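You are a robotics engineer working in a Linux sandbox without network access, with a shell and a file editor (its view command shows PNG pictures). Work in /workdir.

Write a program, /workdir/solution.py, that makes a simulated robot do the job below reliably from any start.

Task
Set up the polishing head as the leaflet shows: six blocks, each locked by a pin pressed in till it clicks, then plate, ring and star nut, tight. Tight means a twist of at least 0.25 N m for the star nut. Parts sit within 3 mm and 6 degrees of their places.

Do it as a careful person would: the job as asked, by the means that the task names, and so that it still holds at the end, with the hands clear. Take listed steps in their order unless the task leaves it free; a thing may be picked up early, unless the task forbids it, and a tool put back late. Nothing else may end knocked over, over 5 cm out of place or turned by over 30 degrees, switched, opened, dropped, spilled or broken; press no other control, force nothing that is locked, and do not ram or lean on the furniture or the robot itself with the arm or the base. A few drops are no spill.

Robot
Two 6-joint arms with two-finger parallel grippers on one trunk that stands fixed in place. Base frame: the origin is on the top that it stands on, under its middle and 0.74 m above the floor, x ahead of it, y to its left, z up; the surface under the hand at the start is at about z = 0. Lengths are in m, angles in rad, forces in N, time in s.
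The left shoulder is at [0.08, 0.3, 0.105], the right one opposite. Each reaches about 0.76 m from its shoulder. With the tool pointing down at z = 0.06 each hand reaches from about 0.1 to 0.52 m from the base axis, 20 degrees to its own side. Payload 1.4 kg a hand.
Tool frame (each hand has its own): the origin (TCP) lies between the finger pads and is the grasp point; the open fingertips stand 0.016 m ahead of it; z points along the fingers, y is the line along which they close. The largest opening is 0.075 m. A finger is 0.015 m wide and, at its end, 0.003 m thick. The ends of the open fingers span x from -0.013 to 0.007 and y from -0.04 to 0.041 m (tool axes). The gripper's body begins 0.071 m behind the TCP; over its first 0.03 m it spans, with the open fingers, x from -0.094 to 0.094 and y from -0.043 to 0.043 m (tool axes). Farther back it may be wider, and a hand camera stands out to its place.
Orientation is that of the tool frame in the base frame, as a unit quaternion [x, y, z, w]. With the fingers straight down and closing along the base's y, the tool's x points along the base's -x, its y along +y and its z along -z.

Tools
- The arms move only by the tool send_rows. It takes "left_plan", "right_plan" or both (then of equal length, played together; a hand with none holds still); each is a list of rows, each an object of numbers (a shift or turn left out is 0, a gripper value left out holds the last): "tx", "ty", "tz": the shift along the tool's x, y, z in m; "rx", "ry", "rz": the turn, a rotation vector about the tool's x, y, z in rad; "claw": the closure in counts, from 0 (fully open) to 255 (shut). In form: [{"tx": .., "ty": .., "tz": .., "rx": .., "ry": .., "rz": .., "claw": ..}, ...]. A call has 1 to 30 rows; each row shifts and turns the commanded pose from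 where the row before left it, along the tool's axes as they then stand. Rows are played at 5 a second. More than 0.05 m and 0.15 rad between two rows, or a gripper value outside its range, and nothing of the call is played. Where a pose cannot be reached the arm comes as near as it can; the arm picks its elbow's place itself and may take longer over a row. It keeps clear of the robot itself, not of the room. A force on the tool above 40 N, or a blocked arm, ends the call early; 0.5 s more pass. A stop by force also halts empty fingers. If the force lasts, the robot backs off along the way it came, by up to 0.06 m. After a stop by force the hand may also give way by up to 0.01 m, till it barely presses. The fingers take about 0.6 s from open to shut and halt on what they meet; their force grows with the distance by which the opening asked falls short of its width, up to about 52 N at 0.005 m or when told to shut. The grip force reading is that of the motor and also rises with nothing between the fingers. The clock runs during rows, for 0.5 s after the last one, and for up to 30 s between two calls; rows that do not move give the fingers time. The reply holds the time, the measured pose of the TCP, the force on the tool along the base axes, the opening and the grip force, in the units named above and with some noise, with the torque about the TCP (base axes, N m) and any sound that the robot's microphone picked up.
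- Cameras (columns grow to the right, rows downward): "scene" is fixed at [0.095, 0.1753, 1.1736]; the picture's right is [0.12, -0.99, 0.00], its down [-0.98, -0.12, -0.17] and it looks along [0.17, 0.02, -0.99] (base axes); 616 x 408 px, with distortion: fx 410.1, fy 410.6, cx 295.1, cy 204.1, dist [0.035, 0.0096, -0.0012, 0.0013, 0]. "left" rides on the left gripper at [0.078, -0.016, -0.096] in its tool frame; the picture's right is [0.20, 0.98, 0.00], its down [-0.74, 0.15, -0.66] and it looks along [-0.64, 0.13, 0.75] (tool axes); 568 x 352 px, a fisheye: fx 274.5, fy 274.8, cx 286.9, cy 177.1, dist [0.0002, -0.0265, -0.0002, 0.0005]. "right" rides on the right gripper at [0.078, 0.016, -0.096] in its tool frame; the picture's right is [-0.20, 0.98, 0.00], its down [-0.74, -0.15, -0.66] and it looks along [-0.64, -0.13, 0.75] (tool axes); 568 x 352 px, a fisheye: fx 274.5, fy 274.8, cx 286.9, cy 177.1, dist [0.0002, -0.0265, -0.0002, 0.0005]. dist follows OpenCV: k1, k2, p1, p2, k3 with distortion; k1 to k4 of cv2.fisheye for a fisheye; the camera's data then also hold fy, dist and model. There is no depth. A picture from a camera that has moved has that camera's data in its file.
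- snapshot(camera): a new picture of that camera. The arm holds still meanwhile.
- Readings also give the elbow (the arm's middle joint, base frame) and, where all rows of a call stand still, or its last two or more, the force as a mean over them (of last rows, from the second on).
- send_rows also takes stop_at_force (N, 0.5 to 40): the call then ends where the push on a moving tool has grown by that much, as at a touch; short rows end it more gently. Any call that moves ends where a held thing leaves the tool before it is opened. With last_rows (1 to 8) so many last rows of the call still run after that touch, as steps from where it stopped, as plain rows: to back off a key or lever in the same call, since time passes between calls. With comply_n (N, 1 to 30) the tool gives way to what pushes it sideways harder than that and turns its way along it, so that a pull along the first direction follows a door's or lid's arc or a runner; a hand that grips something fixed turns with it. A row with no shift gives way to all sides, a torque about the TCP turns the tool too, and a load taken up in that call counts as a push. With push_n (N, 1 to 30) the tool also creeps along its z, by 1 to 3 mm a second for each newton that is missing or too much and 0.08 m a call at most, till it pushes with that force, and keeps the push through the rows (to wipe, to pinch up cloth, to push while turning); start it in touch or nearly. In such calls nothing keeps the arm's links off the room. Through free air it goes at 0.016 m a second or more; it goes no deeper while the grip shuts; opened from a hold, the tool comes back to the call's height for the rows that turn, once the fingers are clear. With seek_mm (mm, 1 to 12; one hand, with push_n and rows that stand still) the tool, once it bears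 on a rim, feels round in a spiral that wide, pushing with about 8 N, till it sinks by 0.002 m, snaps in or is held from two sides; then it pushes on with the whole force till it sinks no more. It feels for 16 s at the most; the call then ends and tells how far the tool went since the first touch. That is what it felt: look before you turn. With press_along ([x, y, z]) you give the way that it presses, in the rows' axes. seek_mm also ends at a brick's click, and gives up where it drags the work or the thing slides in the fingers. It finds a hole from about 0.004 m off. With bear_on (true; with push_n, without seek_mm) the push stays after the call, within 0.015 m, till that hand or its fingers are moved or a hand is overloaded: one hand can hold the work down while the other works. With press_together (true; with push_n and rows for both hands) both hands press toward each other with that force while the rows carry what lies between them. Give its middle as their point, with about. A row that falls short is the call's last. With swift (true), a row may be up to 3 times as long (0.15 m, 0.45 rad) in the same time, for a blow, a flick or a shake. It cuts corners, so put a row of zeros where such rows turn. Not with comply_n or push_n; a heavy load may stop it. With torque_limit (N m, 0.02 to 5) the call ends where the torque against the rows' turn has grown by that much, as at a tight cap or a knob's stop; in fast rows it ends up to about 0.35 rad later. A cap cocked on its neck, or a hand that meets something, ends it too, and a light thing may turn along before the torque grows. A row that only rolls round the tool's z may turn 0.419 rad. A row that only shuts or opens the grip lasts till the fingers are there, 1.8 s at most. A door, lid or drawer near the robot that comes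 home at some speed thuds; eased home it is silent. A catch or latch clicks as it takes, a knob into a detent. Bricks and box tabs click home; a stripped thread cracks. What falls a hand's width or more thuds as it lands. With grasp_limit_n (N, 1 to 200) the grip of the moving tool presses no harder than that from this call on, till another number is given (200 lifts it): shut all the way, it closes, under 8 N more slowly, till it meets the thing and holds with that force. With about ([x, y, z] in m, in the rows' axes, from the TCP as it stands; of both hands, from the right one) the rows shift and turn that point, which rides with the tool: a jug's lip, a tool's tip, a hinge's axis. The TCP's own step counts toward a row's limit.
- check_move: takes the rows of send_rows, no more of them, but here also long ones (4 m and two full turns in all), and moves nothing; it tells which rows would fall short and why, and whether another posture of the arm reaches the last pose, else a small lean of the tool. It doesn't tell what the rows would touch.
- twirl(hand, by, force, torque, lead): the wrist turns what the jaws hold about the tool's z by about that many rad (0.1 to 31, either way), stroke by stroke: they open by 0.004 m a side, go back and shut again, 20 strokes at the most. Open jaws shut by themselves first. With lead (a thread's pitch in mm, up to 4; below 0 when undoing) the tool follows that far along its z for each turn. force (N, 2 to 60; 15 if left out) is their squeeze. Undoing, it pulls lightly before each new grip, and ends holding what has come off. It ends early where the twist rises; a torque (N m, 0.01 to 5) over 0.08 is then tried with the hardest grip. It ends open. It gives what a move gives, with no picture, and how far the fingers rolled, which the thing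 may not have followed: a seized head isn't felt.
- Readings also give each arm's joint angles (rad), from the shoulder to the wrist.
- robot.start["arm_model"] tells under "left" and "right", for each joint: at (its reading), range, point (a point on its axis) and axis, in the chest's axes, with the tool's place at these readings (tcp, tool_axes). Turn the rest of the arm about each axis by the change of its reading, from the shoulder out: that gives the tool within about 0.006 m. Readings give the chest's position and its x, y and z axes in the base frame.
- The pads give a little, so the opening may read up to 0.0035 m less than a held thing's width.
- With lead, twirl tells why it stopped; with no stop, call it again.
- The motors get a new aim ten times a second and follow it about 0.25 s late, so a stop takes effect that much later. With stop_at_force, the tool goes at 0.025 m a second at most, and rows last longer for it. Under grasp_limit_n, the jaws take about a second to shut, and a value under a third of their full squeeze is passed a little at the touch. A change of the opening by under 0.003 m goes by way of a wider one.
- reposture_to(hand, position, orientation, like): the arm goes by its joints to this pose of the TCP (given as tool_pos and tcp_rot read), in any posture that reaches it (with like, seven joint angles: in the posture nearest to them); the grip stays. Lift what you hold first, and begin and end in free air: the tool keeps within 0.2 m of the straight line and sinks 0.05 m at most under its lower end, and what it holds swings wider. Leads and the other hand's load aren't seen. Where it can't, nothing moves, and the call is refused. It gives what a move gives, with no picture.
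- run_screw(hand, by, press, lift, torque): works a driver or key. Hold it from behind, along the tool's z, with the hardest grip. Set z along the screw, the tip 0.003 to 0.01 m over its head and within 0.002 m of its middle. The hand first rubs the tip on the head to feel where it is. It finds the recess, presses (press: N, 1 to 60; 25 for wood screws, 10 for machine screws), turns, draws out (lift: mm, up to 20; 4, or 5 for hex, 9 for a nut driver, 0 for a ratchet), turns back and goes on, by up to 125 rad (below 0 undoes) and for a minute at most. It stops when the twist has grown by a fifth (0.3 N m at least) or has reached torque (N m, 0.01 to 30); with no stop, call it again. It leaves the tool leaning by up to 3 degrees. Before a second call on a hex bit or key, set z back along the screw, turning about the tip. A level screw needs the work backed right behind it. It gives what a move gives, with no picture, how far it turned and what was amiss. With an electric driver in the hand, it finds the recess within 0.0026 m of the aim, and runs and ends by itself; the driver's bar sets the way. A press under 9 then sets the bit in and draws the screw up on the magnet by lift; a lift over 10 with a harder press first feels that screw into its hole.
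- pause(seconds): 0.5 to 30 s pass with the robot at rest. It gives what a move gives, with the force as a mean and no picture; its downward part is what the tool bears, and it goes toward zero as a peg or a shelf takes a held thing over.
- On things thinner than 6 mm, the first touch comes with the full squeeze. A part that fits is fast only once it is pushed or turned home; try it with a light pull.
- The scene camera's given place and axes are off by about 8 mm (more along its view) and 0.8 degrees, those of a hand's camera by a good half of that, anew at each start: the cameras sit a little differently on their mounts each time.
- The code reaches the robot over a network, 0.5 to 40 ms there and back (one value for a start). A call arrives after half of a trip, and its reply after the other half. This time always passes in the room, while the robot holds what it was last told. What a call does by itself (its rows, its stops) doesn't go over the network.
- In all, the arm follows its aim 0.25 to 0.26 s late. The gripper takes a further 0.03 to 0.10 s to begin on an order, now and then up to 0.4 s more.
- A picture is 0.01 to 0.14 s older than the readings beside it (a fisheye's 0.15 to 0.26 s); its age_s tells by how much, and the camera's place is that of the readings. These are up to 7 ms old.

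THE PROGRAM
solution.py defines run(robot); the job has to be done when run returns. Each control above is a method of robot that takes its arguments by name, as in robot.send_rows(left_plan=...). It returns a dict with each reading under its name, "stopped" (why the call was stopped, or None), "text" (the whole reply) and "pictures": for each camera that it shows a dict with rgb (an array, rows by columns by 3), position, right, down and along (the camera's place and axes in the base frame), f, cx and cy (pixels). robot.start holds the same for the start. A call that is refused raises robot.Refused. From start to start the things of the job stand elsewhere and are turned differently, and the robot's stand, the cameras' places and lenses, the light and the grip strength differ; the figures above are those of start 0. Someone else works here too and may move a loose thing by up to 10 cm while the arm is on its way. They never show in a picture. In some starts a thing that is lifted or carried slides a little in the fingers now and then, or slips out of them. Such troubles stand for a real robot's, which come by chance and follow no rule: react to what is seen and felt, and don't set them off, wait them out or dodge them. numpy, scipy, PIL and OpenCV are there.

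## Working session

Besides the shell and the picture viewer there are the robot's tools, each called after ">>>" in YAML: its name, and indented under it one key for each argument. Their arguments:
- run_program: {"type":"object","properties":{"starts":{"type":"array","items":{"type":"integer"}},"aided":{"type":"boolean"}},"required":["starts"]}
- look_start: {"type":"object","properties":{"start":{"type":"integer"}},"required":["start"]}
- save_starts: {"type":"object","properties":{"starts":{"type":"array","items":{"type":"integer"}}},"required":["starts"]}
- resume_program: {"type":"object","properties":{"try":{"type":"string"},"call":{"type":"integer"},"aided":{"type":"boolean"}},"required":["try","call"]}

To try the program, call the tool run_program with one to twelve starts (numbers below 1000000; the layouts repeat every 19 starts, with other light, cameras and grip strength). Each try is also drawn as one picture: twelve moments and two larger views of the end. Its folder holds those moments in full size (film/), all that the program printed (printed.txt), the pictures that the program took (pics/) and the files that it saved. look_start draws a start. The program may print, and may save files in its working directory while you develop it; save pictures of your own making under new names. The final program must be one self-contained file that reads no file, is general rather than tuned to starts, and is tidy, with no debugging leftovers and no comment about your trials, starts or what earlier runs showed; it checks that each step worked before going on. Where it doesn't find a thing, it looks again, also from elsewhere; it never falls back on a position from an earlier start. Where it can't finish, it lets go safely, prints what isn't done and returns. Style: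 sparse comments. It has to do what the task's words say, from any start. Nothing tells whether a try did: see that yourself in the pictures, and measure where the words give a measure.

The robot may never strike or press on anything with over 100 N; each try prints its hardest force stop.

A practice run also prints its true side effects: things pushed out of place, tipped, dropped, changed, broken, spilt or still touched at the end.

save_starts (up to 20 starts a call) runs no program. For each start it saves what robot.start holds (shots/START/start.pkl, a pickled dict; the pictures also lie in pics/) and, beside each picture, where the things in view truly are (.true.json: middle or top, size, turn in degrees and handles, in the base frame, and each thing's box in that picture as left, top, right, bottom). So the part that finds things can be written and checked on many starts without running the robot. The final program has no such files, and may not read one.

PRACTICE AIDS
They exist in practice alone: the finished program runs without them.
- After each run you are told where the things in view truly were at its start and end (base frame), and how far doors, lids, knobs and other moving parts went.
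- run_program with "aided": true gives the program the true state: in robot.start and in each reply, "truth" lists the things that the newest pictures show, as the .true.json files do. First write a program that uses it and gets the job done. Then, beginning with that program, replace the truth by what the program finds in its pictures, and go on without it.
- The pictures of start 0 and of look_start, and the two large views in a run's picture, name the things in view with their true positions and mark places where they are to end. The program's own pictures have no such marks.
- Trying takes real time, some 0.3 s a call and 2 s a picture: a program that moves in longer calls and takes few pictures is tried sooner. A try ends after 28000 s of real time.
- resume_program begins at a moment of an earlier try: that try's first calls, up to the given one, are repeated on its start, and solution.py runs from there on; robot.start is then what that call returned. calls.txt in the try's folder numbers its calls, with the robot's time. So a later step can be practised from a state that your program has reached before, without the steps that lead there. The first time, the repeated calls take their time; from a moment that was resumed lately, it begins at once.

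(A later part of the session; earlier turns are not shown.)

```bash
cd /workdir && cat src/g_plan.py src/i_job.py
```

```text
# ---------------------------------------------------------------- grips and ways

PAD = np.array([1.0, 0.0, 9.0]) * MM
TOE = np.array([-38.0, 0.0, 0.0]) * MM
TRAVEL_HEIGHT = 0.112
TURNS = {'block': [0.0], 'nut': np.arange(6) * 60 * DEG}
ANY_TURN = np.arange(36) * 10 * DEG
RELAY_COST = 8.0


def places(kind):
    """Where the things of a kind belong, in the head's frame."""
    if kind in ('block', 'pin'):
        seat = shift(SLOT_RADIUS) if kind == 'block' else shift(SOCKET_RADIUS, 0, SOCKET_TOP - PEG_LENGTH)
        return [upright([0, 0, 0], k * 60 * DEG) @ seat for k in range(6)]
    return [shift(0, 0, {'plate': 10.2, 'ring': 26.2, 'nut': 37.0}[kind] * MM)]


def toe_down(out, height, angle):
    """A block's pose in its slot, drawn outward and standing on the edge of its narrow end (mm, mm, degrees)."""
    return shift(out * MM, 0, height * MM) @ frame(ry(-angle * DEG), TOE) @ shift(*-TOE)


@functools.cache
def grips(kind):
    """Tool poses in a thing's frame, each with the width that it grips."""
    heights, holds, tilts = {
        'block': ([38], [(0, 40), (90, 55.4), (180, 40), (270, 55.4)], (-25, -12, 0, 10, 20, 30)),
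        'pin': ([24, 29], [(0, 17.8)], (-12, 0, 8, 15, 22, 30)),
        'plate': ([12.5], [(0, 36)], (0, 8, 15, 22, 30)),
        'ring': ([10], [(0, 40)], (-12, 0, 8, 15, 22, 30)),
        'nut': ([10.5], [(0, 37.8)], (-12, 0, 8, 15, 22, 30)),
    }[kind]
    return [SimpleNamespace(T=tool([0, 0, height * MM], yaw * DEG, tilt * DEG) @ shift(*-PAD), width=width * MM,
                            cost=((tilt - 8) / 25) ** 2 + 0.3 * heights.index(height))
            for height in heights for yaw, width in holds for tilt in tilts]


def body_gap(arm, q):
    """Room between the hand and the robot's own base and pole, both as read and as it truly stands."""
    T, base = fk(q, arm.hand), arm_base(arm.hand)[:2]
    if min(np.linalg.norm(T[:2, 3] - base), np.linalg.norm(T[:2, 3])) > 0.27:
        return 0.1
    gaps = []
    for pose, slack in ((T, 0.0), (fk(arm.true_joints(q), arm.hand), 0.012)):
        X = apply(pose, hand_points(arm.hand, OPEN)[::2])
        gaps += [slack + (np.linalg.norm(X[:, :2] - base, axis=1) - 0.078 + np.maximum(X[:, 2] - 0.15, 0)).min(),
                 slack + (np.linalg.norm(X[:, :2], axis=1) - np.where(X[:, 2] < 0.07, 0.08, 0.055)).min()]
    return min(gaps)


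def strain(arm, T):
    """How awkward the arm's posture is for a tool pose; infinite where it cannot take it."""
    q = arm.joints_for(T)
    if q is None:
        return np.inf
    room = np.minimum(q - LOW, HIGH - q)
    room[2] = min(room[2], (q[2] - ELBOW_BEND - 12 * DEG) / 2)
    if room.min() < 2.5 * DEG or body_gap(arm, q) < 0:
        return np.inf
    return 3 * np.exp(-room / (6 * DEG)).sum() + 0.15 * q[5] ** 2 + q[4] ** 2


def ladder(arm, T, height, upright_for=0.02):
    """Poses rising from T. Higher up the tool leans as far as it must to stay in reach."""
    poses, lean = [T], 0.0
    outward = T[:3, 3] - arm_base(arm.hand)
    axis = unit(np.cross(outward, UP))
    for rise in np.linspace(0, height, int(height / 0.012) + 2)[1:]:
        for change in sorted(np.arange(-9, 9.1, 1.5) * DEG, key=abs) if rise > upright_for else [0.0]:
            pose = frame(rot((lean + change) * axis) @ T[:3, :3], T[:3, 3] + rise * UP)
            if strain(arm, pose) < np.inf:
                poses.append(pose)
                lean += change
                break
        else:
            return None
    return poses


class Planner:
    def __init__(self, scene):
        self.scene, self.barred = scene, []

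    def way_up(self, arm, thing, T, hold, width, loaded):
        way = ladder(arm, T, max(0.03, TRAVEL_HEIGHT - (T @ inv(hold))[2, 3]))
        moving = hand_points(arm.hand, width)
        if loaded:
            moving = np.vstack([moving, apply(inv(hold), load_points(thing.kind))])
        if way and all(self.scene.clearance(apply(P, moving), [thing, self.scene.head], 0.004) > 0.5 * MM for P in way[1:]):
            return way

    def stance(self, arm, thing, at, hold, width, entry=None, near=None):
        """The best tool pose for a thing at a pose, held as `hold` says, with the ways in and out."""
        if np.linalg.norm(at[:2, 3] - arm_base(arm.hand)[:2]) > 0.66:
            return None
        width, options, best = round(min(width, OPEN), 3), [], None
        for turn in TURNS.get(thing.kind, ANY_TURN) if entry is None or thing.kind == 'block' else ANY_TURN:
            pose = at @ upright([0, 0, 0], turn)
            T = pose @ hold
            cost = strain(arm, T)
            if entry is not None and cost < np.inf:
                cost = max(cost, *(strain(arm, pose @ step @ hold) for step in entry))
            if near is not None:
                cost += 3 * np.linalg.norm(rotvec(near[:3, :3].T @ T[:3, :3]))
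            if not any(arm is other and np.linalg.norm(untwist(inv(T) @ P) / spread(15, 15, 6, 12)) < 1 for other, P in self.barred):
                options.append((cost, pose))
        for cost, pose in sorted(options, key=lambda option: option[0]):
            limit = best.cost if best else np.inf
            if cost >= limit:
                break
            T = pose @ hold
            X = apply(T, hand_points(arm.hand, width))
            gap = self.scene.clearance(X, [thing], 0.012)
            cost += 4 * np.exp(-gap / (3 * MM))
            if gap < 0.5 * MM or X[:, 2].min() < MM or cost >= limit:
                continue
            way_out = self.way_up(arm, thing, T, hold, width, entry is None)
            way_in = way_out if entry is None else way_out and self.way_up(arm, thing, pose @ entry[0] @ hold, hold, width, True)
            if way_in:
                best = SimpleNamespace(cost=cost, T=T, pose=pose, way_in=way_in, way_out=way_out, gap=gap, width=width)
        return best

    def taking(self, arm, thing, grip, at=None, near=None):
        options = []
        for play, extra in ((0.026, 0.0), (0.012, 1.0)):
            found = self.stance(arm, thing, thing.pose if at is None else at, grip.T, grip.width + play, near=near)
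            if found:
                found.cost += extra
                options.append(found)
                if found.gap > 5 * MM:
                    break
        return min(options, key=lambda found: found.cost, default=None)

    def fitting(self, arm, thing, place, hold, width, near=None):
        entry = {'block': [toe_down(22, 13, 14), toe_down(0, 2, 12)], 'pin': [shift(0, 0, PEG_LENGTH + 3 * MM)]}
        entry = entry.get(thing.kind, [shift(0, 0, STUD_TOP + 3 * MM - place[2, 3])])
        return self.stance(arm, thing, self.scene.head.pose @ place, hold, width + 0.007, entry, near)

    def next_move(self, kind):
        """The thing to move next, its arm and grip, and its goal: a place on the head or a spot on the way there."""
        things = [thing for thing in self.scene.things if thing.kind == kind and thing.place is None]
        taken = [thing.place for thing in self.scene.things if thing.kind == kind]
        free = [k for k in range(len(places(kind))) if k not in taken]
        if not things:
            return None
        hands = list(itertools.product(self.scene.arms.values(), grips(kind)))

        def costs(stances):
            return np.array([found.cost + grip.cost / 2 if found else np.inf for found, (_, grip) in zip(stances, hands)])

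        take = np.array([costs([self.taking(arm, thing, grip) for arm, grip in hands]) for thing in things])
        fit = np.array([costs([self.fitting(arm, things[0], places(kind)[k], grip.T, grip.width) for arm, grip in hands]) for k in free])
        direct = take[:, None] + fit[None]
        relayed = take.min(1)[:, None] + fit.min(1)[None] + RELAY_COST
        total = np.minimum(direct.min(2), relayed)
        pairs = [pair for pair in zip(*linear_sum_assignment(np.minimum(total, 3 * RELAY_COST + 20))) if total[pair] < np.inf]
        pairs.sort(key=lambda pair: (relayed[pair] < direct[pair].min(), -fit[pair[1]].min()))
        for i, j in pairs:
            if relayed[i, j] < direct[i, j].min():
                move = self.relay(things[i], [hands[k] for k in np.argsort(take[i])[:4] if take[i, k] < take[i].min() + 2],
                                  [hands[k] for k in np.argsort(fit[j])[:4] if fit[j, k] < fit[j].min() + 2])
                if move:
                    return move
            if direct[i, j].min() < np.inf:
                arm, grip = hands[direct[i, j].argmin()]
                return SimpleNamespace(thing=things[i], arm=arm, grip=grip, place=free[j], spot=None)

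    def free_spots(self, thing):
        others = [other for other in self.scene.things if other is not thing]
        radius = np.linalg.norm(load_points(thing.kind)[:, :2], axis=1).max()
        disc = turned([(0, 6), (radius / MM / 2, 6), (radius / MM, 6), (radius / MM, 25)], 12)
        for x, y in itertools.product(np.arange(0.1, 0.5, 0.02), np.arange(-0.5, 0.6, 0.02)):
            room = min(np.hypot(x, y) - 0.09, np.hypot(x - 0.06, abs(y) - 0.3) - 0.13, np.hypot(*self.scene.head.pose[:2, 3] - [x, y]) - DISC_RADIUS) - radius
            if room > 0.012:
                room = min(room, self.scene.clearance(disc + [x, y, 0], [thing], 0.035))
                if room > 0.012 and others:
                    yield np.array([x, y, 0.0]), 3 * np.exp(-(room - 0.012) / 0.008)

    def relay(self, thing, givers, takers):
        """A spot on the table where one of the first grips can leave the thing for one of the second."""
        def rough(hands, at):
            def turns(arm):
                outward = at[:3, 3] - arm_base(arm.hand)
                return [0.0] if thing.kind == 'block' else np.arctan2(outward[1], outward[0]) + np.array([0, -1.4, 1.4])
            return min(strain(arm, at @ upright([0, 0, 0], turn) @ grip.T) for arm, grip in hands for turn in turns(arm))

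        spots = []
        for p, cost in self.free_spots(thing):
            reach = [min(np.linalg.norm(p[:2] - arm_base(arm.hand)[:2]) for arm, _ in hands) for hands in (givers, takers)]
            if max(reach) < 0.58:
                spots.append((cost + sum(((r - 0.33) / 0.12) ** 2 for r in reach) + np.linalg.norm(p - thing.pose[:3, 3]), cost, p))
        options = []
        for _, cost, p in sorted(spots, key=lambda spot: spot[0])[:25 if thing.kind == 'block' else 80]:
            for yaw in np.arange(12) * 30 * DEG if thing.kind == 'block' else [0.0]:
                at = upright(p, yaw)
                options.append((cost + rough(givers, at) + rough(takers, at), cost, at))
        best = None
        for estimate, cost, at in sorted(options, key=lambda option: option[0])[:12]:
            if estimate >= (best.cost if best else np.inf):
                break
            give, take = ([(found.cost, arm, grip) for arm, grip in hands for found in [self.taking(arm, thing, grip, at)] if found]
                          for hands in (givers, takers))
            if give and take:
                first, arm, grip = min(give, key=lambda option: option[0])
                cost += first + min(option[0] for option in take)
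                if cost < (best.cost if best else np.inf):
                    best = SimpleNamespace(thing=thing, arm=arm, grip=grip, place=None, spot=at, cost=cost)
        return best

    def route(self, arm, start, goal):
        """A joint path that keeps the hand and its load clear of everything."""
        moving, middle = arm.outline(), (start + goal) / 2
        detours = [[]] + [[np.r_[middle[0], lift, elbow, np.pi - lift - elbow - 0.3, middle[4:]]] for lift, elbow in ((0.15, 1.5), (0.0, 1.35))]
        for detour in detours:
            corners, path = [start] + detour + [goal], []
            for a, b in zip(corners, corners[1:]):
                n = int(np.max(abs(b - a) / [0.07, 0.07, 0.08, 0.09, 0.09, 0.11])) + 2
                path += [a + (b - a) * (1 - np.cos(angle)) / 2 for angle in np.linspace(0, np.pi, n + 1)[1:]]
            gaps = []
            for q in [start] + path:
                X = apply(fk(arm.true_joints(q), arm.hand), moving)
                gaps.append(min(self.scene.clearance(X, [arm.held], 0.015), X[:, 2].min(), body_gap(arm, q) + 0.012))
            if min(gaps) >= min(0.012, gaps[0], gaps[-1]):
                return path
        raise Trouble(f'no clear way for the {arm.hand} arm')
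# ---------------------------------------------------------------- the job

PARK = np.array([0.3, -0.25, 1.95, 1.2, 0.0, 0.0])
GRIP_TOLERANCE = spread(1.2, 1.5, 2, 2)
IN_HAND = spread(1.5, 1, 3, 3)


def mirrored(q, hand):
    return q * [SIDE[hand], 1, 1, 1, SIDE[hand], SIDE[hand]]


class Hands:
    """Carrying, taking and letting go."""

    def __init__(self, scene):
        self.scene, self.planner, self.busy = scene, Planner(scene), set(scene.arms.values())

    def rise(self, arm):
        """Joint path from where the arm is up to the height at which it travels."""
        lowest = apply(arm.pose, arm.outline())[:, 2].min()
        for upright_for in (0.02, 0.008, -1.0):
            way = ladder(arm, arm.pose, TRAVEL_HEIGHT - lowest, upright_for) if lowest < TRAVEL_HEIGHT - 0.01 else [None]
            if way:
                return [arm.joints_for(T) for T in way[1:]]
        return list(np.linspace(arm.q, np.r_[arm.q[0], arm.q[1] - 0.3, arm.q[2:]], 8)[1:])

    def go(self, arm, goal):
        path = self.rise(arm)
        path += path[-1:] + self.planner.route(arm, path[-1] if path else arm.q, goal)
        arm.follow(path, check=True)

    def park(self, arm):
        if arm in self.busy:
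            self.go(arm, mirrored(PARK, arm.hand))
            self.busy.discard(arm)

    def travel(self, arm, T):
        for other in self.scene.arms.values():
            if other is not arm:
                self.park(other)
        self.busy.add(arm)
        self.go(arm, arm.joints_for(T))

    def descend(self, arm, way, height):
        """Follows a way down to that height over its lower end."""
        stop = way[0][2, 3] + height
        k = next((k for k, T in enumerate(way) if T[2, 3] > stop + MM), len(way) - 1)
        goal = between(way[k - 1], way[k], (stop - way[k - 1][2, 3]) / (way[k][2, 3] - way[k - 1][2, 3]))
        poses = [T for T in way[:k - 1:-1] if T[2, 3] < arm.pose[2, 3] + 5 * MM][::2] + [goal]
        path = arm.line(poses[0], 0.02) + [arm.joints_for(T) for T in poses[1:]]
        arm.follow(path, check=True)

    def outlook(self, arm, way, point):
        """A pose at or beside the top of a way from which the camera has a point well in view."""
        def cost(T):
            x, y, z = apply(inv(T @ arm.camera.T), point)
            return max(0.0, abs(np.arctan2(y, z)) - 24 * DEG) * 30 + 20 * apart(T, way[-1]) + strain(arm, T)
        back = unit(way[-1][:3, 0] * [1, 1, 0])
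        return min((shift(*distance * back) @ way[-1] for distance in np.arange(6) * 0.02), key=cost)

    def sight(self, arm, thing):
        fit = self.scene.look(arm).get(thing)
        if not (fit and fit.good):
            raise Trouble(f'the {thing.kind} is not where it was')

    def take(self, arm, thing, grip):
        stance = self.planner.taking(arm, thing, grip)
        arm.claw(stance.width)
        self.travel(arm, self.outlook(arm, stance.way_in, thing.pose[:3, 3]))
        for height in (0.028, 0.0):
            self.sight(arm, thing)
            stance = self.planner.taking(arm, thing, grip, near=stance.T)
            if stance is None:
                raise Trouble(f'no room to grip the {thing.kind}')
            if abs(arm.width - stance.width) > 5 * MM:
                arm.claw(stance.width)
            if height:
                self.descend(arm, stance.way_in, height)
        arm.settle(shift(0, 0, 0.025) @ stance.T, spread(1.5, 5, 2, 2), PAD)
        arm.glide(stance.T, 0.007)
        arm.settle(stance.T, GRIP_TOLERANCE, PAD)
        print('   grip miss', vec(arm.miss(stance.T, PAD)), 'gap', round(stance.gap / MM, 1))  #DEV
        arm.claw(0)
        print('   width', arm.width, 'miss', vec(arm.miss(stance.T, PAD)))  #DEV
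        if not -4.5 * MM < arm.width - grip.width < 3 * MM:
            arm.claw(stance.width)
            raise Trouble(f'the {thing.kind} was not gripped as planned')
        thing.attach(arm)
        thing.loosen(IN_HAND)
        arm.held = thing

    def bring(self, arm, place, height):
        """Carries the held thing to just over the start of its way into a place."""
        thing = arm.held
        stance = self.planner.fitting(arm, thing, place, inv(thing.T), arm.width)
        if stance is None:
            raise Trouble(f'the {thing.kind} cannot be fitted as it is held')
        self.travel(arm, stance.way_in[-1])
        self.sight(arm, thing)
        stance = self.planner.fitting(arm, thing, place, inv(thing.T), arm.width, stance.T)
        if stance is None:
            raise Trouble(f'the {thing.kind} cannot be fitted as it is held')
        self.descend(arm, stance.way_in, height)
        return inv(self.scene.head.pose) @ stance.pose

    def let_go(self, arm, parent=None):
        thing, arm.held = arm.held, None
        arm.follow([arm.links], np.zeros(6), 0)
        thing.attach(parent)
        thing.loosen(spread(0.7, 0.7, 1.5, 1))
        arm.claw(arm.width + 0.009)
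```

```bash
cd /workdir && cat dev/harness.py dev/common.py dev/x5.py dev/x10.py dev/x9.py dev/lib.py dev/mont.py dev/plansim.py dev/r1.py dev/k1.py
```

```text
# ================================================================ development harness (not part of the final program)
import pickle, os, io, sys, traceback
np.set_printoptions(precision=2, suppress=True, linewidth=170)
class Logged:
    def __init__(s, robot, n=0):
        s._r = robot; s.start = robot.start; s.Refused = robot.Refused; s.n = n; s.log = [('start', {}, robot.start)]; s.t = robot.start.get('t', 0); s.truth = robot.start.get('truth'); s.wait = 0
    def __getattr__(s, name):
        def f(**kw):
            s.n += 1; t0 = time.time()
            try: r = getattr(s._r, name)(**kw)
            except s.Refused as e:
                s.log.append((name, kw, {'refused': str(e)})); print('REFUSED', name, e); raise
            s.wait += time.time() - t0
            q = dict(r); q['pictures'] = {c: {**p, 'rgb': cv2.imencode('.png', np.asarray(p['rgb']))[1]} for c, p in (r.get('pictures') or {}).items()}
            s.log.append((name, kw, q)); s.t = r.get('t', s.t)
            if r.get('truth'): s.truth = r['truth']
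            extra = [l for l in r['text'].split('\n') if not l.startswith(('left_', 'right_', 'chest', 't:', 'left joints allow', 'right joints allow', 'every row', 'truth'))]
            if extra and name not in ('snapshot', 'check_move'): print(f'  [{s.n}] {name}:', ' | '.join(extra)[:400])
            return r
        return f
class P_(pickle.Pickler):
    def persistent_id(s, o):
        if isinstance(o, Logged): return 'robot'
        if isinstance(o, type) and globals().get(o.__name__) is o and o.__name__ not in ('SimpleNamespace', 'Rotation', 'ConvexHull'): return 'c:' + o.__name__
def checkpoint(robot, state, tag=''):
    with open(f'state_{robot.n}.pkl', 'wb') as f: P_(f).dump(state)
    print(f'CHECKPOINT {robot.n} {tag} t={robot.t}')
def restore(robot, path):
    class U(pickle.Unpickler):
        def persistent_load(s, k): return robot if k == 'robot' else globals()[k[2:]]
    return U(open(path, 'rb')).load()
NAMES = {'polishing head': 'head', 'abrasive block': 'block', 'lock pin': 'pin', 'clamp plate': 'plate', 'water ring': 'ring', 'star nut': 'nut'}
def true_things(truth):
    return [(NAMES[t['name']], upright([*t['centre'][:2], t['foot_top_z'][0] + (DISC_TOP if t['name'] == 'polishing head' else 0)], t['yaw'] * DEG), t) for t in truth if t['name'] in NAMES]
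def vec(x): return np.r_[x[:3] / MM, x[3:] / DEG].round(1)
def sketch(view, fits, name):
    s = 2; im = cv2.resize((255 * (view.rgb[..., ::-1] / 255) ** .8).astype(np.uint8), None, fx=s, fy=s, interpolation=cv2.INTER_CUBIC)
    for f in fits:
        if not hasattr(f, 'samples'): continue
        good = np.zeros(len(f.found), bool); good[np.flatnonzero(f.found)[abs(f.r) < .9]] = True
        for u, g in zip(view.project(apply(f.T, f.samples.X)), good): cv2.circle(im, tuple(((u + .5) * s - .5).round().astype(int).tolist()), 1, ((0, 255, 0) if f.good else (0, 255, 255)) if g else (255, 0, 255), -1)
    cv2.imwrite(name, im, [cv2.IMWRITE_JPEG_QUALITY, 88])
_look = Scene.look
def look_(self, arm, view=None, *a, **k):
    view = view or self.picture(arm.hand); t0 = time.process_time()
    fits = _look(self, arm, view, *a, **k); sketch(view, fits.values(), f'fit_{self.robot.n:04d}.jpg')
    print(f'  [{self.robot.n}] look {arm.hand} {time.process_time() - t0:.1f}s', ' '.join(f"{t.kind[:2]}{self.things.index(t)}:{f.share:.2f}/{f.strain:.0f}{'' if f.good else '!'}" for t, f in fits.items() if f.seen > 10))
    return fits
Scene.look = look_
def run(robot):
    robot = Logged(robot, RESUME[1] if RESUME else 0); t0 = time.time()
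    try: main(robot)
    except Exception: print(traceback.format_exc())
    finally:
        pickle.dump(robot.log, open('log.pkl', 'wb')); print(f'END calls {robot.n} sim {robot.t} real {time.time() - t0:.0f} waiting {robot.wait:.0f}')
def seat_block(hs, arm, place):
    sc, t = hs.scene, arm.held
    slot = hs.bring(arm, place, 0.004)
    def at(*a): return sc.head.pose @ slot @ toe_down(*a) @ inv(t.T)
    def toe(): return untwist(inv(sc.head.pose @ slot @ shift(*TOE)) @ t.pose @ shift(*TOE))
    def rel(tag): print('  ', tag, arm.robot.t, vec(toe()), 'lag', (arm.command - arm.q) / DEG, 'F', arm.force)
    for attempt in range(4):
        sc.look(arm); rel('seen')
        p = apply(t.T, TOE); out = (sc.head.pose @ slot)[:3, 0]
        arm.settle(at(22, 13, 14), np.array([1, 1, 2, 20, 20, 17]) * MM, p); rel('settled')
        arm.glide(at(22, 2.5, 14), .004, np.zeros(6), 1); rel('down')
        if toe()[2] > 5.5 * MM:
            arm.glide(at(22, 15, 14), .005); continue
        arm.glide(at(0, 2.5, 12), .005, arm.bear(-1.0 * out, p), 0); rel('in')
        arm.glide(at(-.7, .5, 6), .003, arm.bear(-1.0 * out, p), 0); rel('half')
        arm.glide(at(-.7, 0, 0), .003, arm.bear(-.5 * out, p) + arm.bear(-4 * UP, t.T[:3, 3])); rel('flat')
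        sc.look(arm); rel('seen')
        if abs(toe()[2]) < 3.5 * MM: break
        arm.glide(shift(0, 0, .015) @ arm.pose, .005); arm.glide(at(22, 15, 14), .005)
    hs.let_go(arm, sc.head)
    arm.follow(hs.rise(arm)[:4]); sc.look(arm); print('  left', vec(untwist(inv(slot) @ t.T)))
def retruth(hs):
    sc = hs.scene
    for kind in ('block', 'pin', 'plate', 'ring', 'nut'):
        mine = [t for t in sc.things if t.kind == kind and t.parent is None]
        for k, T, _ in true_things(sc.robot.truth):
            if k == kind and mine and T[2, 3] < .02:
                t = min(mine, key=lambda t: apart(t.pose, T))
                if apart(t.pose, T) > .015: print('MOVED', kind, t.pose[:2, 3], T[:2, 3]); t.put(T, ON_TABLE[kind])
def fetch(hs, kind):
    sc = hs.scene
    for i in range(3):
        t0 = time.process_time(); m = hs.planner.next_move(kind)
        if m is None: return
        print('MOVE', sc.things.index(m.thing), m.thing.pose[:2, 3], m.arm.hand, m.place, 'tilt', lean_of(m.grip.T @ frame(DOWN, [0, 0, 0])) / DEG, m.grip.width, f'{time.process_time() - t0:.1f}s')
        try: hs.take(m.arm, m.thing, m.grip); checkpoint(sc.robot, (hs, m)); return m
        except Trouble as e: print('TROUBLE', e); hs.park(m.arm); sc.picture('scene'); retruth(hs)
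def plug(hs, arm, place):
    sc, t = hs.scene, arm.held; seat = hs.bring(arm, place, 0.003); checkpoint(sc.robot, (hs, arm, seat))
    rim = PEG_LENGTH if t.kind == 'pin' else STUD_TOP - place[2, 3]
    def at(h): return sc.head.pose @ seat @ shift(0, 0, h) @ inv(t.T)
    def off(): return untwist(inv(sc.head.pose @ seat) @ t.pose)
    def rel(tag): print('  ', tag, arm.robot.t, vec(off()), 'lag', (arm.command - arm.q) / DEG, 'F', arm.force)
    arm.snapped = False
    for attempt in range(4):
        sc.look(arm); rel('seen')
        arm.settle(at(rim + 2 * MM), np.array([.8, .8, 2, 25, 25, 100]) * MM, t.T[:3, 3], 2); rel('settled')
        arm.press(9, seek_mm=4); rel('seek'); sc.look(arm); rel('seen')
        if off()[2] < rim - 3 * MM: break
        arm.glide(at(rim + 4 * MM), .004)
    if t.kind == 'pin' and not arm.snapped: arm.press(20); rel('pressed')
    if t.kind in ('plate', 'ring'):
        arm.glide(at(0), .005, arm.bear(-3 * UP, t.T[:3, 3])); rel('down'); sc.look(arm); rel('seen')
    if t.kind == 'nut': return
    hs.let_go(arm, sc.head)
    arm.follow(hs.rise(arm)[:3]); sc.look(arm); print('  left', vec(off()), arm.snapped)
def seat_block(hs, arm, place):
    sc, t = hs.scene, arm.held
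    slot = hs.bring(arm, place, 0.004)
    def at(*a): return sc.head.pose @ slot @ toe_down(*a) @ inv(t.T)
    def toe(): return untwist(inv(sc.head.pose @ slot @ shift(*TOE)) @ t.pose @ shift(*TOE))
    def rel(tag): print('  ', tag, arm.robot.t, vec(toe()), 'lag', (arm.command - arm.q) / DEG, 'F', arm.force)
    for attempt in range(4):
        sc.look(arm); rel('seen')
        p = apply(t.T, TOE); out = (sc.head.pose @ slot)[:3, 0]
        arm.settle(at(22, 13, 14), np.array([1, 1, 2, 20, 20, 17]) * MM, p); rel('settled')
        arm.glide(at(22, 2.5, 14), .004); rel('down')
        if toe()[2] > 5.5 * MM:
            arm.glide(at(22, 15, 14), .005); continue
        arm.glide(at(0, 2.5, 12), .005, arm.bear(-1.0 * out, p)); rel('in')
        arm.glide(at(-.7, .5, 6), .003, arm.bear(-1.0 * out, p)); rel('half')
        arm.glide(at(-.7, 0, 0), .003, arm.bear(-.5 * out, p) + arm.bear(-4 * UP, t.T[:3, 3])); rel('flat')
        sc.look(arm); rel('seen')
        if abs(toe()[2]) < 3.5 * MM: break
        arm.glide(shift(0, 0, .015) @ arm.pose, .005); arm.glide(at(22, 15, 14), .005)
    hs.let_go(arm, sc.head)
    arm.play(arm.led(hs.rise(arm)[:4] * 1)); sc.look(arm); print('  left', vec(untwist(inv(slot) @ t.T)))
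def main(robot):
    sc = Scene(robot); hs = Hands(sc); pl = hs.planner; L = sc.arms['left']; R = sc.arms['right']
    for kind, T, t in true_things(robot.truth): sc.add(kind, T)
    print([t.kind for t in sc.things])
    for a in (L, R): a.resume()
    H = sc.head.pose[:3, 3]
    for a in (R, L):
        d = H - arm_base(a.hand); y0 = np.arctan2(d[1], d[0]); r = min(np.linalg.norm(d[:2]) - .04, .36)
        for dy, z, tilt in ((0, .2, .2), (.7, .16, .2), (-.7, .16, .1)):
            T = tool([*(arm_base(a.hand)[:2] + r * unit(d[:2])), z], y0 + dy, tilt)
            hs.travel(a, T); sc.look(a)
        print(a.errors[:6] / DEG, a.errors[6:10] * 100)
    checkpoint(robot, hs)
    while True:
        t0 = time.process_time(); m = pl.next_move('block')
        if m is None: break
        print('MOVE', sc.things.index(m.thing), m.thing.pose[:2, 3], m.arm.hand, m.place, 'tilt', lean_of(m.grip.T @ frame(DOWN, [0, 0, 0])) / DEG, m.grip.width, f'{time.process_time() - t0:.1f}s')
        hs.take(m.arm, m.thing, m.grip); checkpoint(robot, (hs, m))
        seat_block(hs, m.arm, places('block')[m.place]); m.thing.place = m.place; checkpoint(robot, hs)
def main(robot):
    hs, m = restore(robot, RESUME[0]); sc = hs.scene
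    for a in sc.arms.values(): a.snapped = False
    while m:
        plug(hs, m.arm, places('pin')[m.place]); m.thing.place = m.place; checkpoint(robot, hs)
        m = fetch(hs, 'pin')
    for kind in ('plate', 'ring', 'nut'):
        m = fetch(hs, kind); plug(hs, m.arm, places(kind)[0]); m.thing.place = 0; checkpoint(robot, hs)
def main(robot):
    hs, m, slot = restore(robot, RESUME[0]); sc = hs.scene; arm = m.arm; t = m.thing
    def at(x, y, h): return sc.head.pose @ slot @ shift(x * MM, y * MM, PEG_LENGTH + h * MM) @ inv(t.T)
    def rel(tag): print('  ', tag, arm.robot.t, vec(untwist(inv(sc.head.pose @ slot @ shift(0, 0, PEG_LENGTH)) @ t.pose)), 'lag', (arm.command - arm.q) / DEG, 'F', arm.force, 'hold', vec(untwist(m.grip.T @ t.T)))
    for x, y in ((2, 0), (0, 2), (-2, -1)):
        sc.look(arm); rel('seen'); p = t.T[:3, 3]
        arm.settle(at(x, y, 1.), np.array([.7, .7, 1.5, 35, 35, 100]) * MM, p, 2); rel('settled')
        arm.call('send_rows', right_plan=[{}] * 3, push_n=9, seek_mm=4, press_along=(arm.pose[:3, :3].T @ -UP).tolist()); rel('seek')
        sc.look(arm); rel('seen')
        arm.resume(); rel('resumed'); arm.glide(shift(0, 0, .012) @ arm.pose, .003, np.zeros(6)); arm.glide(at(0, 0, 4), .003)
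import glob, pickle, os, sys
for _f in sorted(glob.glob('/workdir/src/[a-z]_*.py')): exec(compile(open(_f).read(), _f, 'exec'))
from mont import mont
np.set_printoptions(precision=3, suppress=True, linewidth=170)
def reading(r, h): return frame(Rotation.from_quat(r[h + '_tcp_rot']).as_matrix(), r[h + '_tool_pos'])
def load(run):
    L = pickle.load(open(glob.glob(f'/workdir/runs/{run}*/log.pkl')[0], 'rb')); out = []
    for n, k, r in L:
        if 'left_tool_pos' in r: last = r
        if n == 'snapshot':
            v = View(r['pictures'][k['camera']]); v.hand = k['camera']; v.r = last; v.truth = r.get('truth'); out.append(v)
    return out, L[0][2].get('truth')
def draw(v, fits, s=2.0, crop=None, gamma=1.0):
    im = cv2.resize((255 * (v.rgb[..., ::-1] / 255) ** gamma).astype(np.uint8), None, fx=s, fy=s, interpolation=cv2.INTER_CUBIC)
    U = []
    for f in fits:
        if not hasattr(f, 'samples'): continue
        good = np.zeros(len(f.found), bool); good[np.flatnonzero(f.found)[abs(f.r) < .9]] = True
        uv = v.project(apply(f.T, f.samples.X)); U.append(uv)
        for u, g in zip(uv, good): cv2.circle(im, tuple(((u + .5) * s - .5).round().astype(int).tolist()), 1, (0, 255, 0) if g else (255, 0, 255), -1)
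    if crop and U:
        c = (np.vstack(U).mean(0) * s).astype(int); im = cv2.copyMakeBorder(im, crop, crop, crop, crop, 0)[c[1] + crop // 2:c[1] + crop // 2 + crop, c[0] + crop // 2:c[0] + crop // 2 + crop]
    return im
def bundle(make, g, free, obs, rounds=3, reach=(3, 2), verbose=True):
    """obs: list of [view, T, spread, scene, arg]; make(g, arg) -> pieces"""
    for rnd in range(rounds):
        A = np.eye(len(free)) * 1e-2; b = np.zeros(len(free)); cache = {}; R = []
        for o in obs:
            v, T, spread, scene, arg = o[:5]
            if arg not in cache: cache[arg] = (make(g, arg), [make({**g, k: g[k] + 0.01}, arg) for k in free])
            P, Ps = cache[arg]
            if len(o) == 5: o.append(T)
            f = fit_pose(v, P, o[5], spread, scene, reach, start=T); o[1] = f.T; o[6:] = [f]
            if f.count < 15: continue
            idx = [P.index(p) for p in f.samples.shown]
            def pts(Q): return np.vstack([Q[k].points[P[k].last[0]] * P[k].last[2][:, None] + Q[k].points[P[k].last[1]] * (1 - P[k].last[2][:, None]) for k in idx])[f.samples.index][f.found]
            X = pts(P); Y = apply(f.T, X); gain = v.f[0] / np.linalg.norm(Y, axis=1); r = (f.planes * Y).sum(1) * gain; loc = f.planes @ f.T[:3, :3]
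            J = np.c_[loc, np.cross(X, loc)] * gain[:, None]; Jg = np.stack([((pts(Q) - X) * loc).sum(1) * gain / .01 for Q in Ps], 1)
            sc = max(.45, reach[-1] / 3.5); w = .25 / sc ** 2 / (1 + (r / sc) ** 2) ** 1.5; W = np.diag(np.array(spread) ** -2.)
            Hi = np.linalg.inv(J.T @ (J * w[:, None]) + W); B = Jg.T @ (J * w[:, None])
            A += Jg.T @ (Jg * w[:, None]) - B @ Hi @ B.T; b += Jg.T @ (w * r) - B @ Hi @ (J.T @ (w * r) + W @ untwist(inv(o[5]) @ f.T)); R.append(r)
        x = np.clip(-np.linalg.solve(A, b) * 1.3, -1.5, 1.5)
        for k, d in zip(free, x): g[k] += d
    if verbose: print({k: round(float(v), 2) for k, v in g.items()}, 'med', np.median(abs(np.concatenate(R))).round(3), 'sd', np.sqrt(np.diag(np.linalg.inv(A))).round(2), 'share', np.round([o[6].share for o in obs], 2))
    return g
def turned(profile, n=40, at=(0, 0)):
    a = np.arange(n) * 2 * np.pi / n
    return np.vstack([np.c_[at[0] + r * np.cos(a), at[1] + r * np.sin(a), np.full(n, z)] for r, z in profile]) * MM
def vec(x): return np.r_[x[:3] / MM, x[3:] / DEG].round(2)
def scatter(x, y, c=None, title='', w=330, h=250):
    im = np.full((h, w, 3), 255, np.uint8); x, y = np.asarray(x, float), np.asarray(y, float); c = np.zeros(len(x)) if c is None else np.asarray(c, float)
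    f = lambda v, n: (12 + (v - v.min()) / (np.ptp(v) + 1e-12) * (n - 24)).astype(int)
    col = cv2.applyColorMap(((c - c.min()) / (np.ptp(c) + 1e-12) * 255).astype(np.uint8)[None], cv2.COLORMAP_JET)[0]
    for a, b, k in zip(f(x, w), h - f(y, h - 14), col): cv2.circle(im, (int(a), int(b)), 2, tuple(int(v * .85) for v in k), -1)
    if x.min() < 0 < x.max(): a = int(12 - x.min() / np.ptp(x) * (w - 24)); cv2.line(im, (a, 20), (a, h), (200, 200, 200))
    cv2.putText(im, f'{title} x {x.min():.2f}..{x.max():.2f} y {y.min():.2f}..{y.max():.2f}', (3, 12), 0, .4, (0, 0, 0)); cv2.rectangle(im, (0, 0), (w - 1, h - 1), (0, 0, 0)); return im
import sys, cv2, numpy as np
def mont(ims, cols, out='/workdir/v/a.png', s=1.0):
    ims=[cv2.imread(i) if isinstance(i,str) else i for i in ims]
    ims=[cv2.resize(i,None,fx=s,fy=s,interpolation=cv2.INTER_CUBIC if s>1 else cv2.INTER_AREA) for i in ims]
    H=max(i.shape[0] for i in ims); W=max(i.shape[1] for i in ims)
    rows=-(-len(ims)//cols); M=np.zeros((H*rows,W*cols,3),np.uint8)
    for k,i in enumerate(ims): M[k//cols*H:k//cols*H+i.shape[0],k%cols*W:k%cols*W+i.shape[1]]=i
    cv2.imwrite(out,M)
if __name__=='__main__':
    mont(sys.argv[3:],int(sys.argv[1]),s=float(sys.argv[2]))
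from lib import *
class Rb: pass
RESUME=None; exec(open('harness.py').read())
LAY=pickle.load(open('lay.pkl','rb'))
rng=np.random.default_rng(int(os.environ.get('SEED',0)))
for i in map(int,sys.argv[1:]):
    rb=Rb(); rb.start=pickle.load(open(f'../shots/{i}/start.pkl','rb'))
    sc=Scene(rb); pl=Planner(sc)
    for a in sc.arms.values(): a.errors[:6]=rng.normal(size=6)*1.5*DEG
    for kind,T,t in true_things(LAY[i]): sc.add(kind,T)
    t0=time.time(); out=[]
    for kind in ('block','pin','plate','ring','nut'):
        for step in range(14):
            if not any(t.kind==kind and t.place is None for t in sc.things): break
            m=pl.next_move(kind)
            if m is None: out.append(f'**{kind} STUCK**'); break
            tilt=round(np.degrees(lean_of(m.grip.T@frame(DOWN,[0,0,0]))))
            if m.spot is not None: m.thing.put(m.spot,ON_TABLE[kind]); out.append(f'{kind[:2]}{m.arm.hand[0].upper()}{tilt}>relay({m.spot[0,3]:.2f},{m.spot[1,3]:.2f})')
            else:
                f=pl.fitting(m.arm,m.thing,places(kind)[m.place],m.grip.T,m.grip.width)
                m.thing.put(places(kind)[m.place],ON_TABLE[kind],sc.head); m.thing.place=m.place; out.append(f'{kind[:2]}{m.arm.hand[0].upper()}{tilt}:{f.cost:.1f}/{f.gap*1000:.0f}')
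    print(i,f'{time.time()-t0:.0f}s',*out,flush=True)
from k1 import *
obs=[]
for run,base,ns,state in (('018',245,(462,465,480,483),456),('015',117,(233,240,243),245)):
    hs=restore(None,glob.glob(f'/workdir/runs/{run}*/state_{state}.pkl')[0]); sc=hs.scene; R=sc.arms['right']; ring=[t for t in sc.things if t.kind=='ring'][0]
    for i,(name,kw,r) in enumerate(rawlog(run)):
        if 'right_joint angles' in r: R.q=R.command=qof(r,'right')
        if i+base in ns:
            v=View(pic(r,'right')); Z=inv(R.camera.pose)@ring.pose; f=fit_pose(v,SHAPES['ring'],Z,spread(4,.7,.5,.01),(),(8,5,3,2)); obs.append([v,f.T,spread(4,.7,.5,.01),[],0]); print(f.share,np.linalg.norm(Z[:3,3]))
for fin,w in (('yellow',None),('any',None),('amber',(0,-.3,-.7)),('amber',(.3,0,-1))):
    if w: FINISH['amber']=w
    def make(g,a): return [Piece(turned([(g['r'],0),(g['r'],g['h'])],48),fin),bore(g['b'],g['h'])]
    O=[list(o) for o in obs]; g=bundle(make,dict(r=20,h=10.8,b=6.5),['r','h','b'],O,4)
    if fin=='any': mont([draw(o[0],[o[6]],6,400) for o in O],4)
from lib import *
import copy
class Rb: pass
RESUME=None; exec(open('harness.py').read())
def rawlog(run): return pickle.load(open(glob.glob(f'/workdir/runs/{run}*/log.pkl')[0], 'rb'))
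def pic(r,c): p=dict(r['pictures'][c]); p['rgb']=cv2.imdecode(p['rgb'],1); return p
def qof(r,h):
    a,s=r[h+'_joint angles'],SIDE[h]; return np.array([-s*a[0],a[1],a[3],a[4],s*(a[5]-np.pi/2),s*a[6]])
if __name__=='__main__':
    hs=restore(None,'/workdir/runs/013_start0/state_24.pkl'); hs2=restore(None,'/workdir/runs/014_start0/state_274.pkl'); sc=hs.scene; L=sc.arms['left']
    log=rawlog('014'); cmd=fk(L.command,'left'); out=[]; n=24; held=False; moves=[]
    for name,kw,r in log[1:]:
        n+=1
        if name=='send_rows' and 'left_plan' in kw:
            path=[]
            for row in kw['left_plan']: cmd=cmd@twist(np.array([row.get(k,0) for k in ('tx','ty','tz','rx','ry','rz')])); path.append(ik(cmd,'left'))
            q0=L.q; L.read(r); L.command=ik(cmd,'left'); moves.append(dict(q0=q0,q=L.q,path=np.array(path),held=held,F=L.force))
        if n==274: held=True
        if name=='snapshot':
            p=pic(r,'left'); v=View(p); cam=L.camera.pose; Z=inv(cam)@sc.head.pose
            others=[(pc,inv(cam)@t.pose) for t in sc.things if t.kind=='block' for pc in t.pieces]+placed(L.fingers.pieces,inv(L.camera.T))
            if held: others+=placed(SHAPES['block'],inv(L.camera.T)@hs2.scene.arms['left'].held.T)
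            f=fit_pose(v,SHAPES['head'],Z,spread(8,8,2,2),others,(16,10,6,3,2,2))
            out.append(dict(n=n,q=L.q,cmd=L.command,Z=f.T,info=f.info,share=f.share,count=f.count,held=held,given=v.given,read=reading(L.reply,'left'),age=p.get('age_s'),mv=len(moves)-1))
    pickle.dump((out,moves,L.camera.T,sc.head.pose),open('k1.pkl','wb'))
    print(np.array([o['share'] for o in out]), [o['count'] for o in out])
    M=[inv(o['read'])@o['given'] for o in out]; D=np.array([vec(untwist(inv(M[0])@m)) for m in M]); print(D.std(0),abs(D).max(0)); print([o['age'] for o in out][:10])
```

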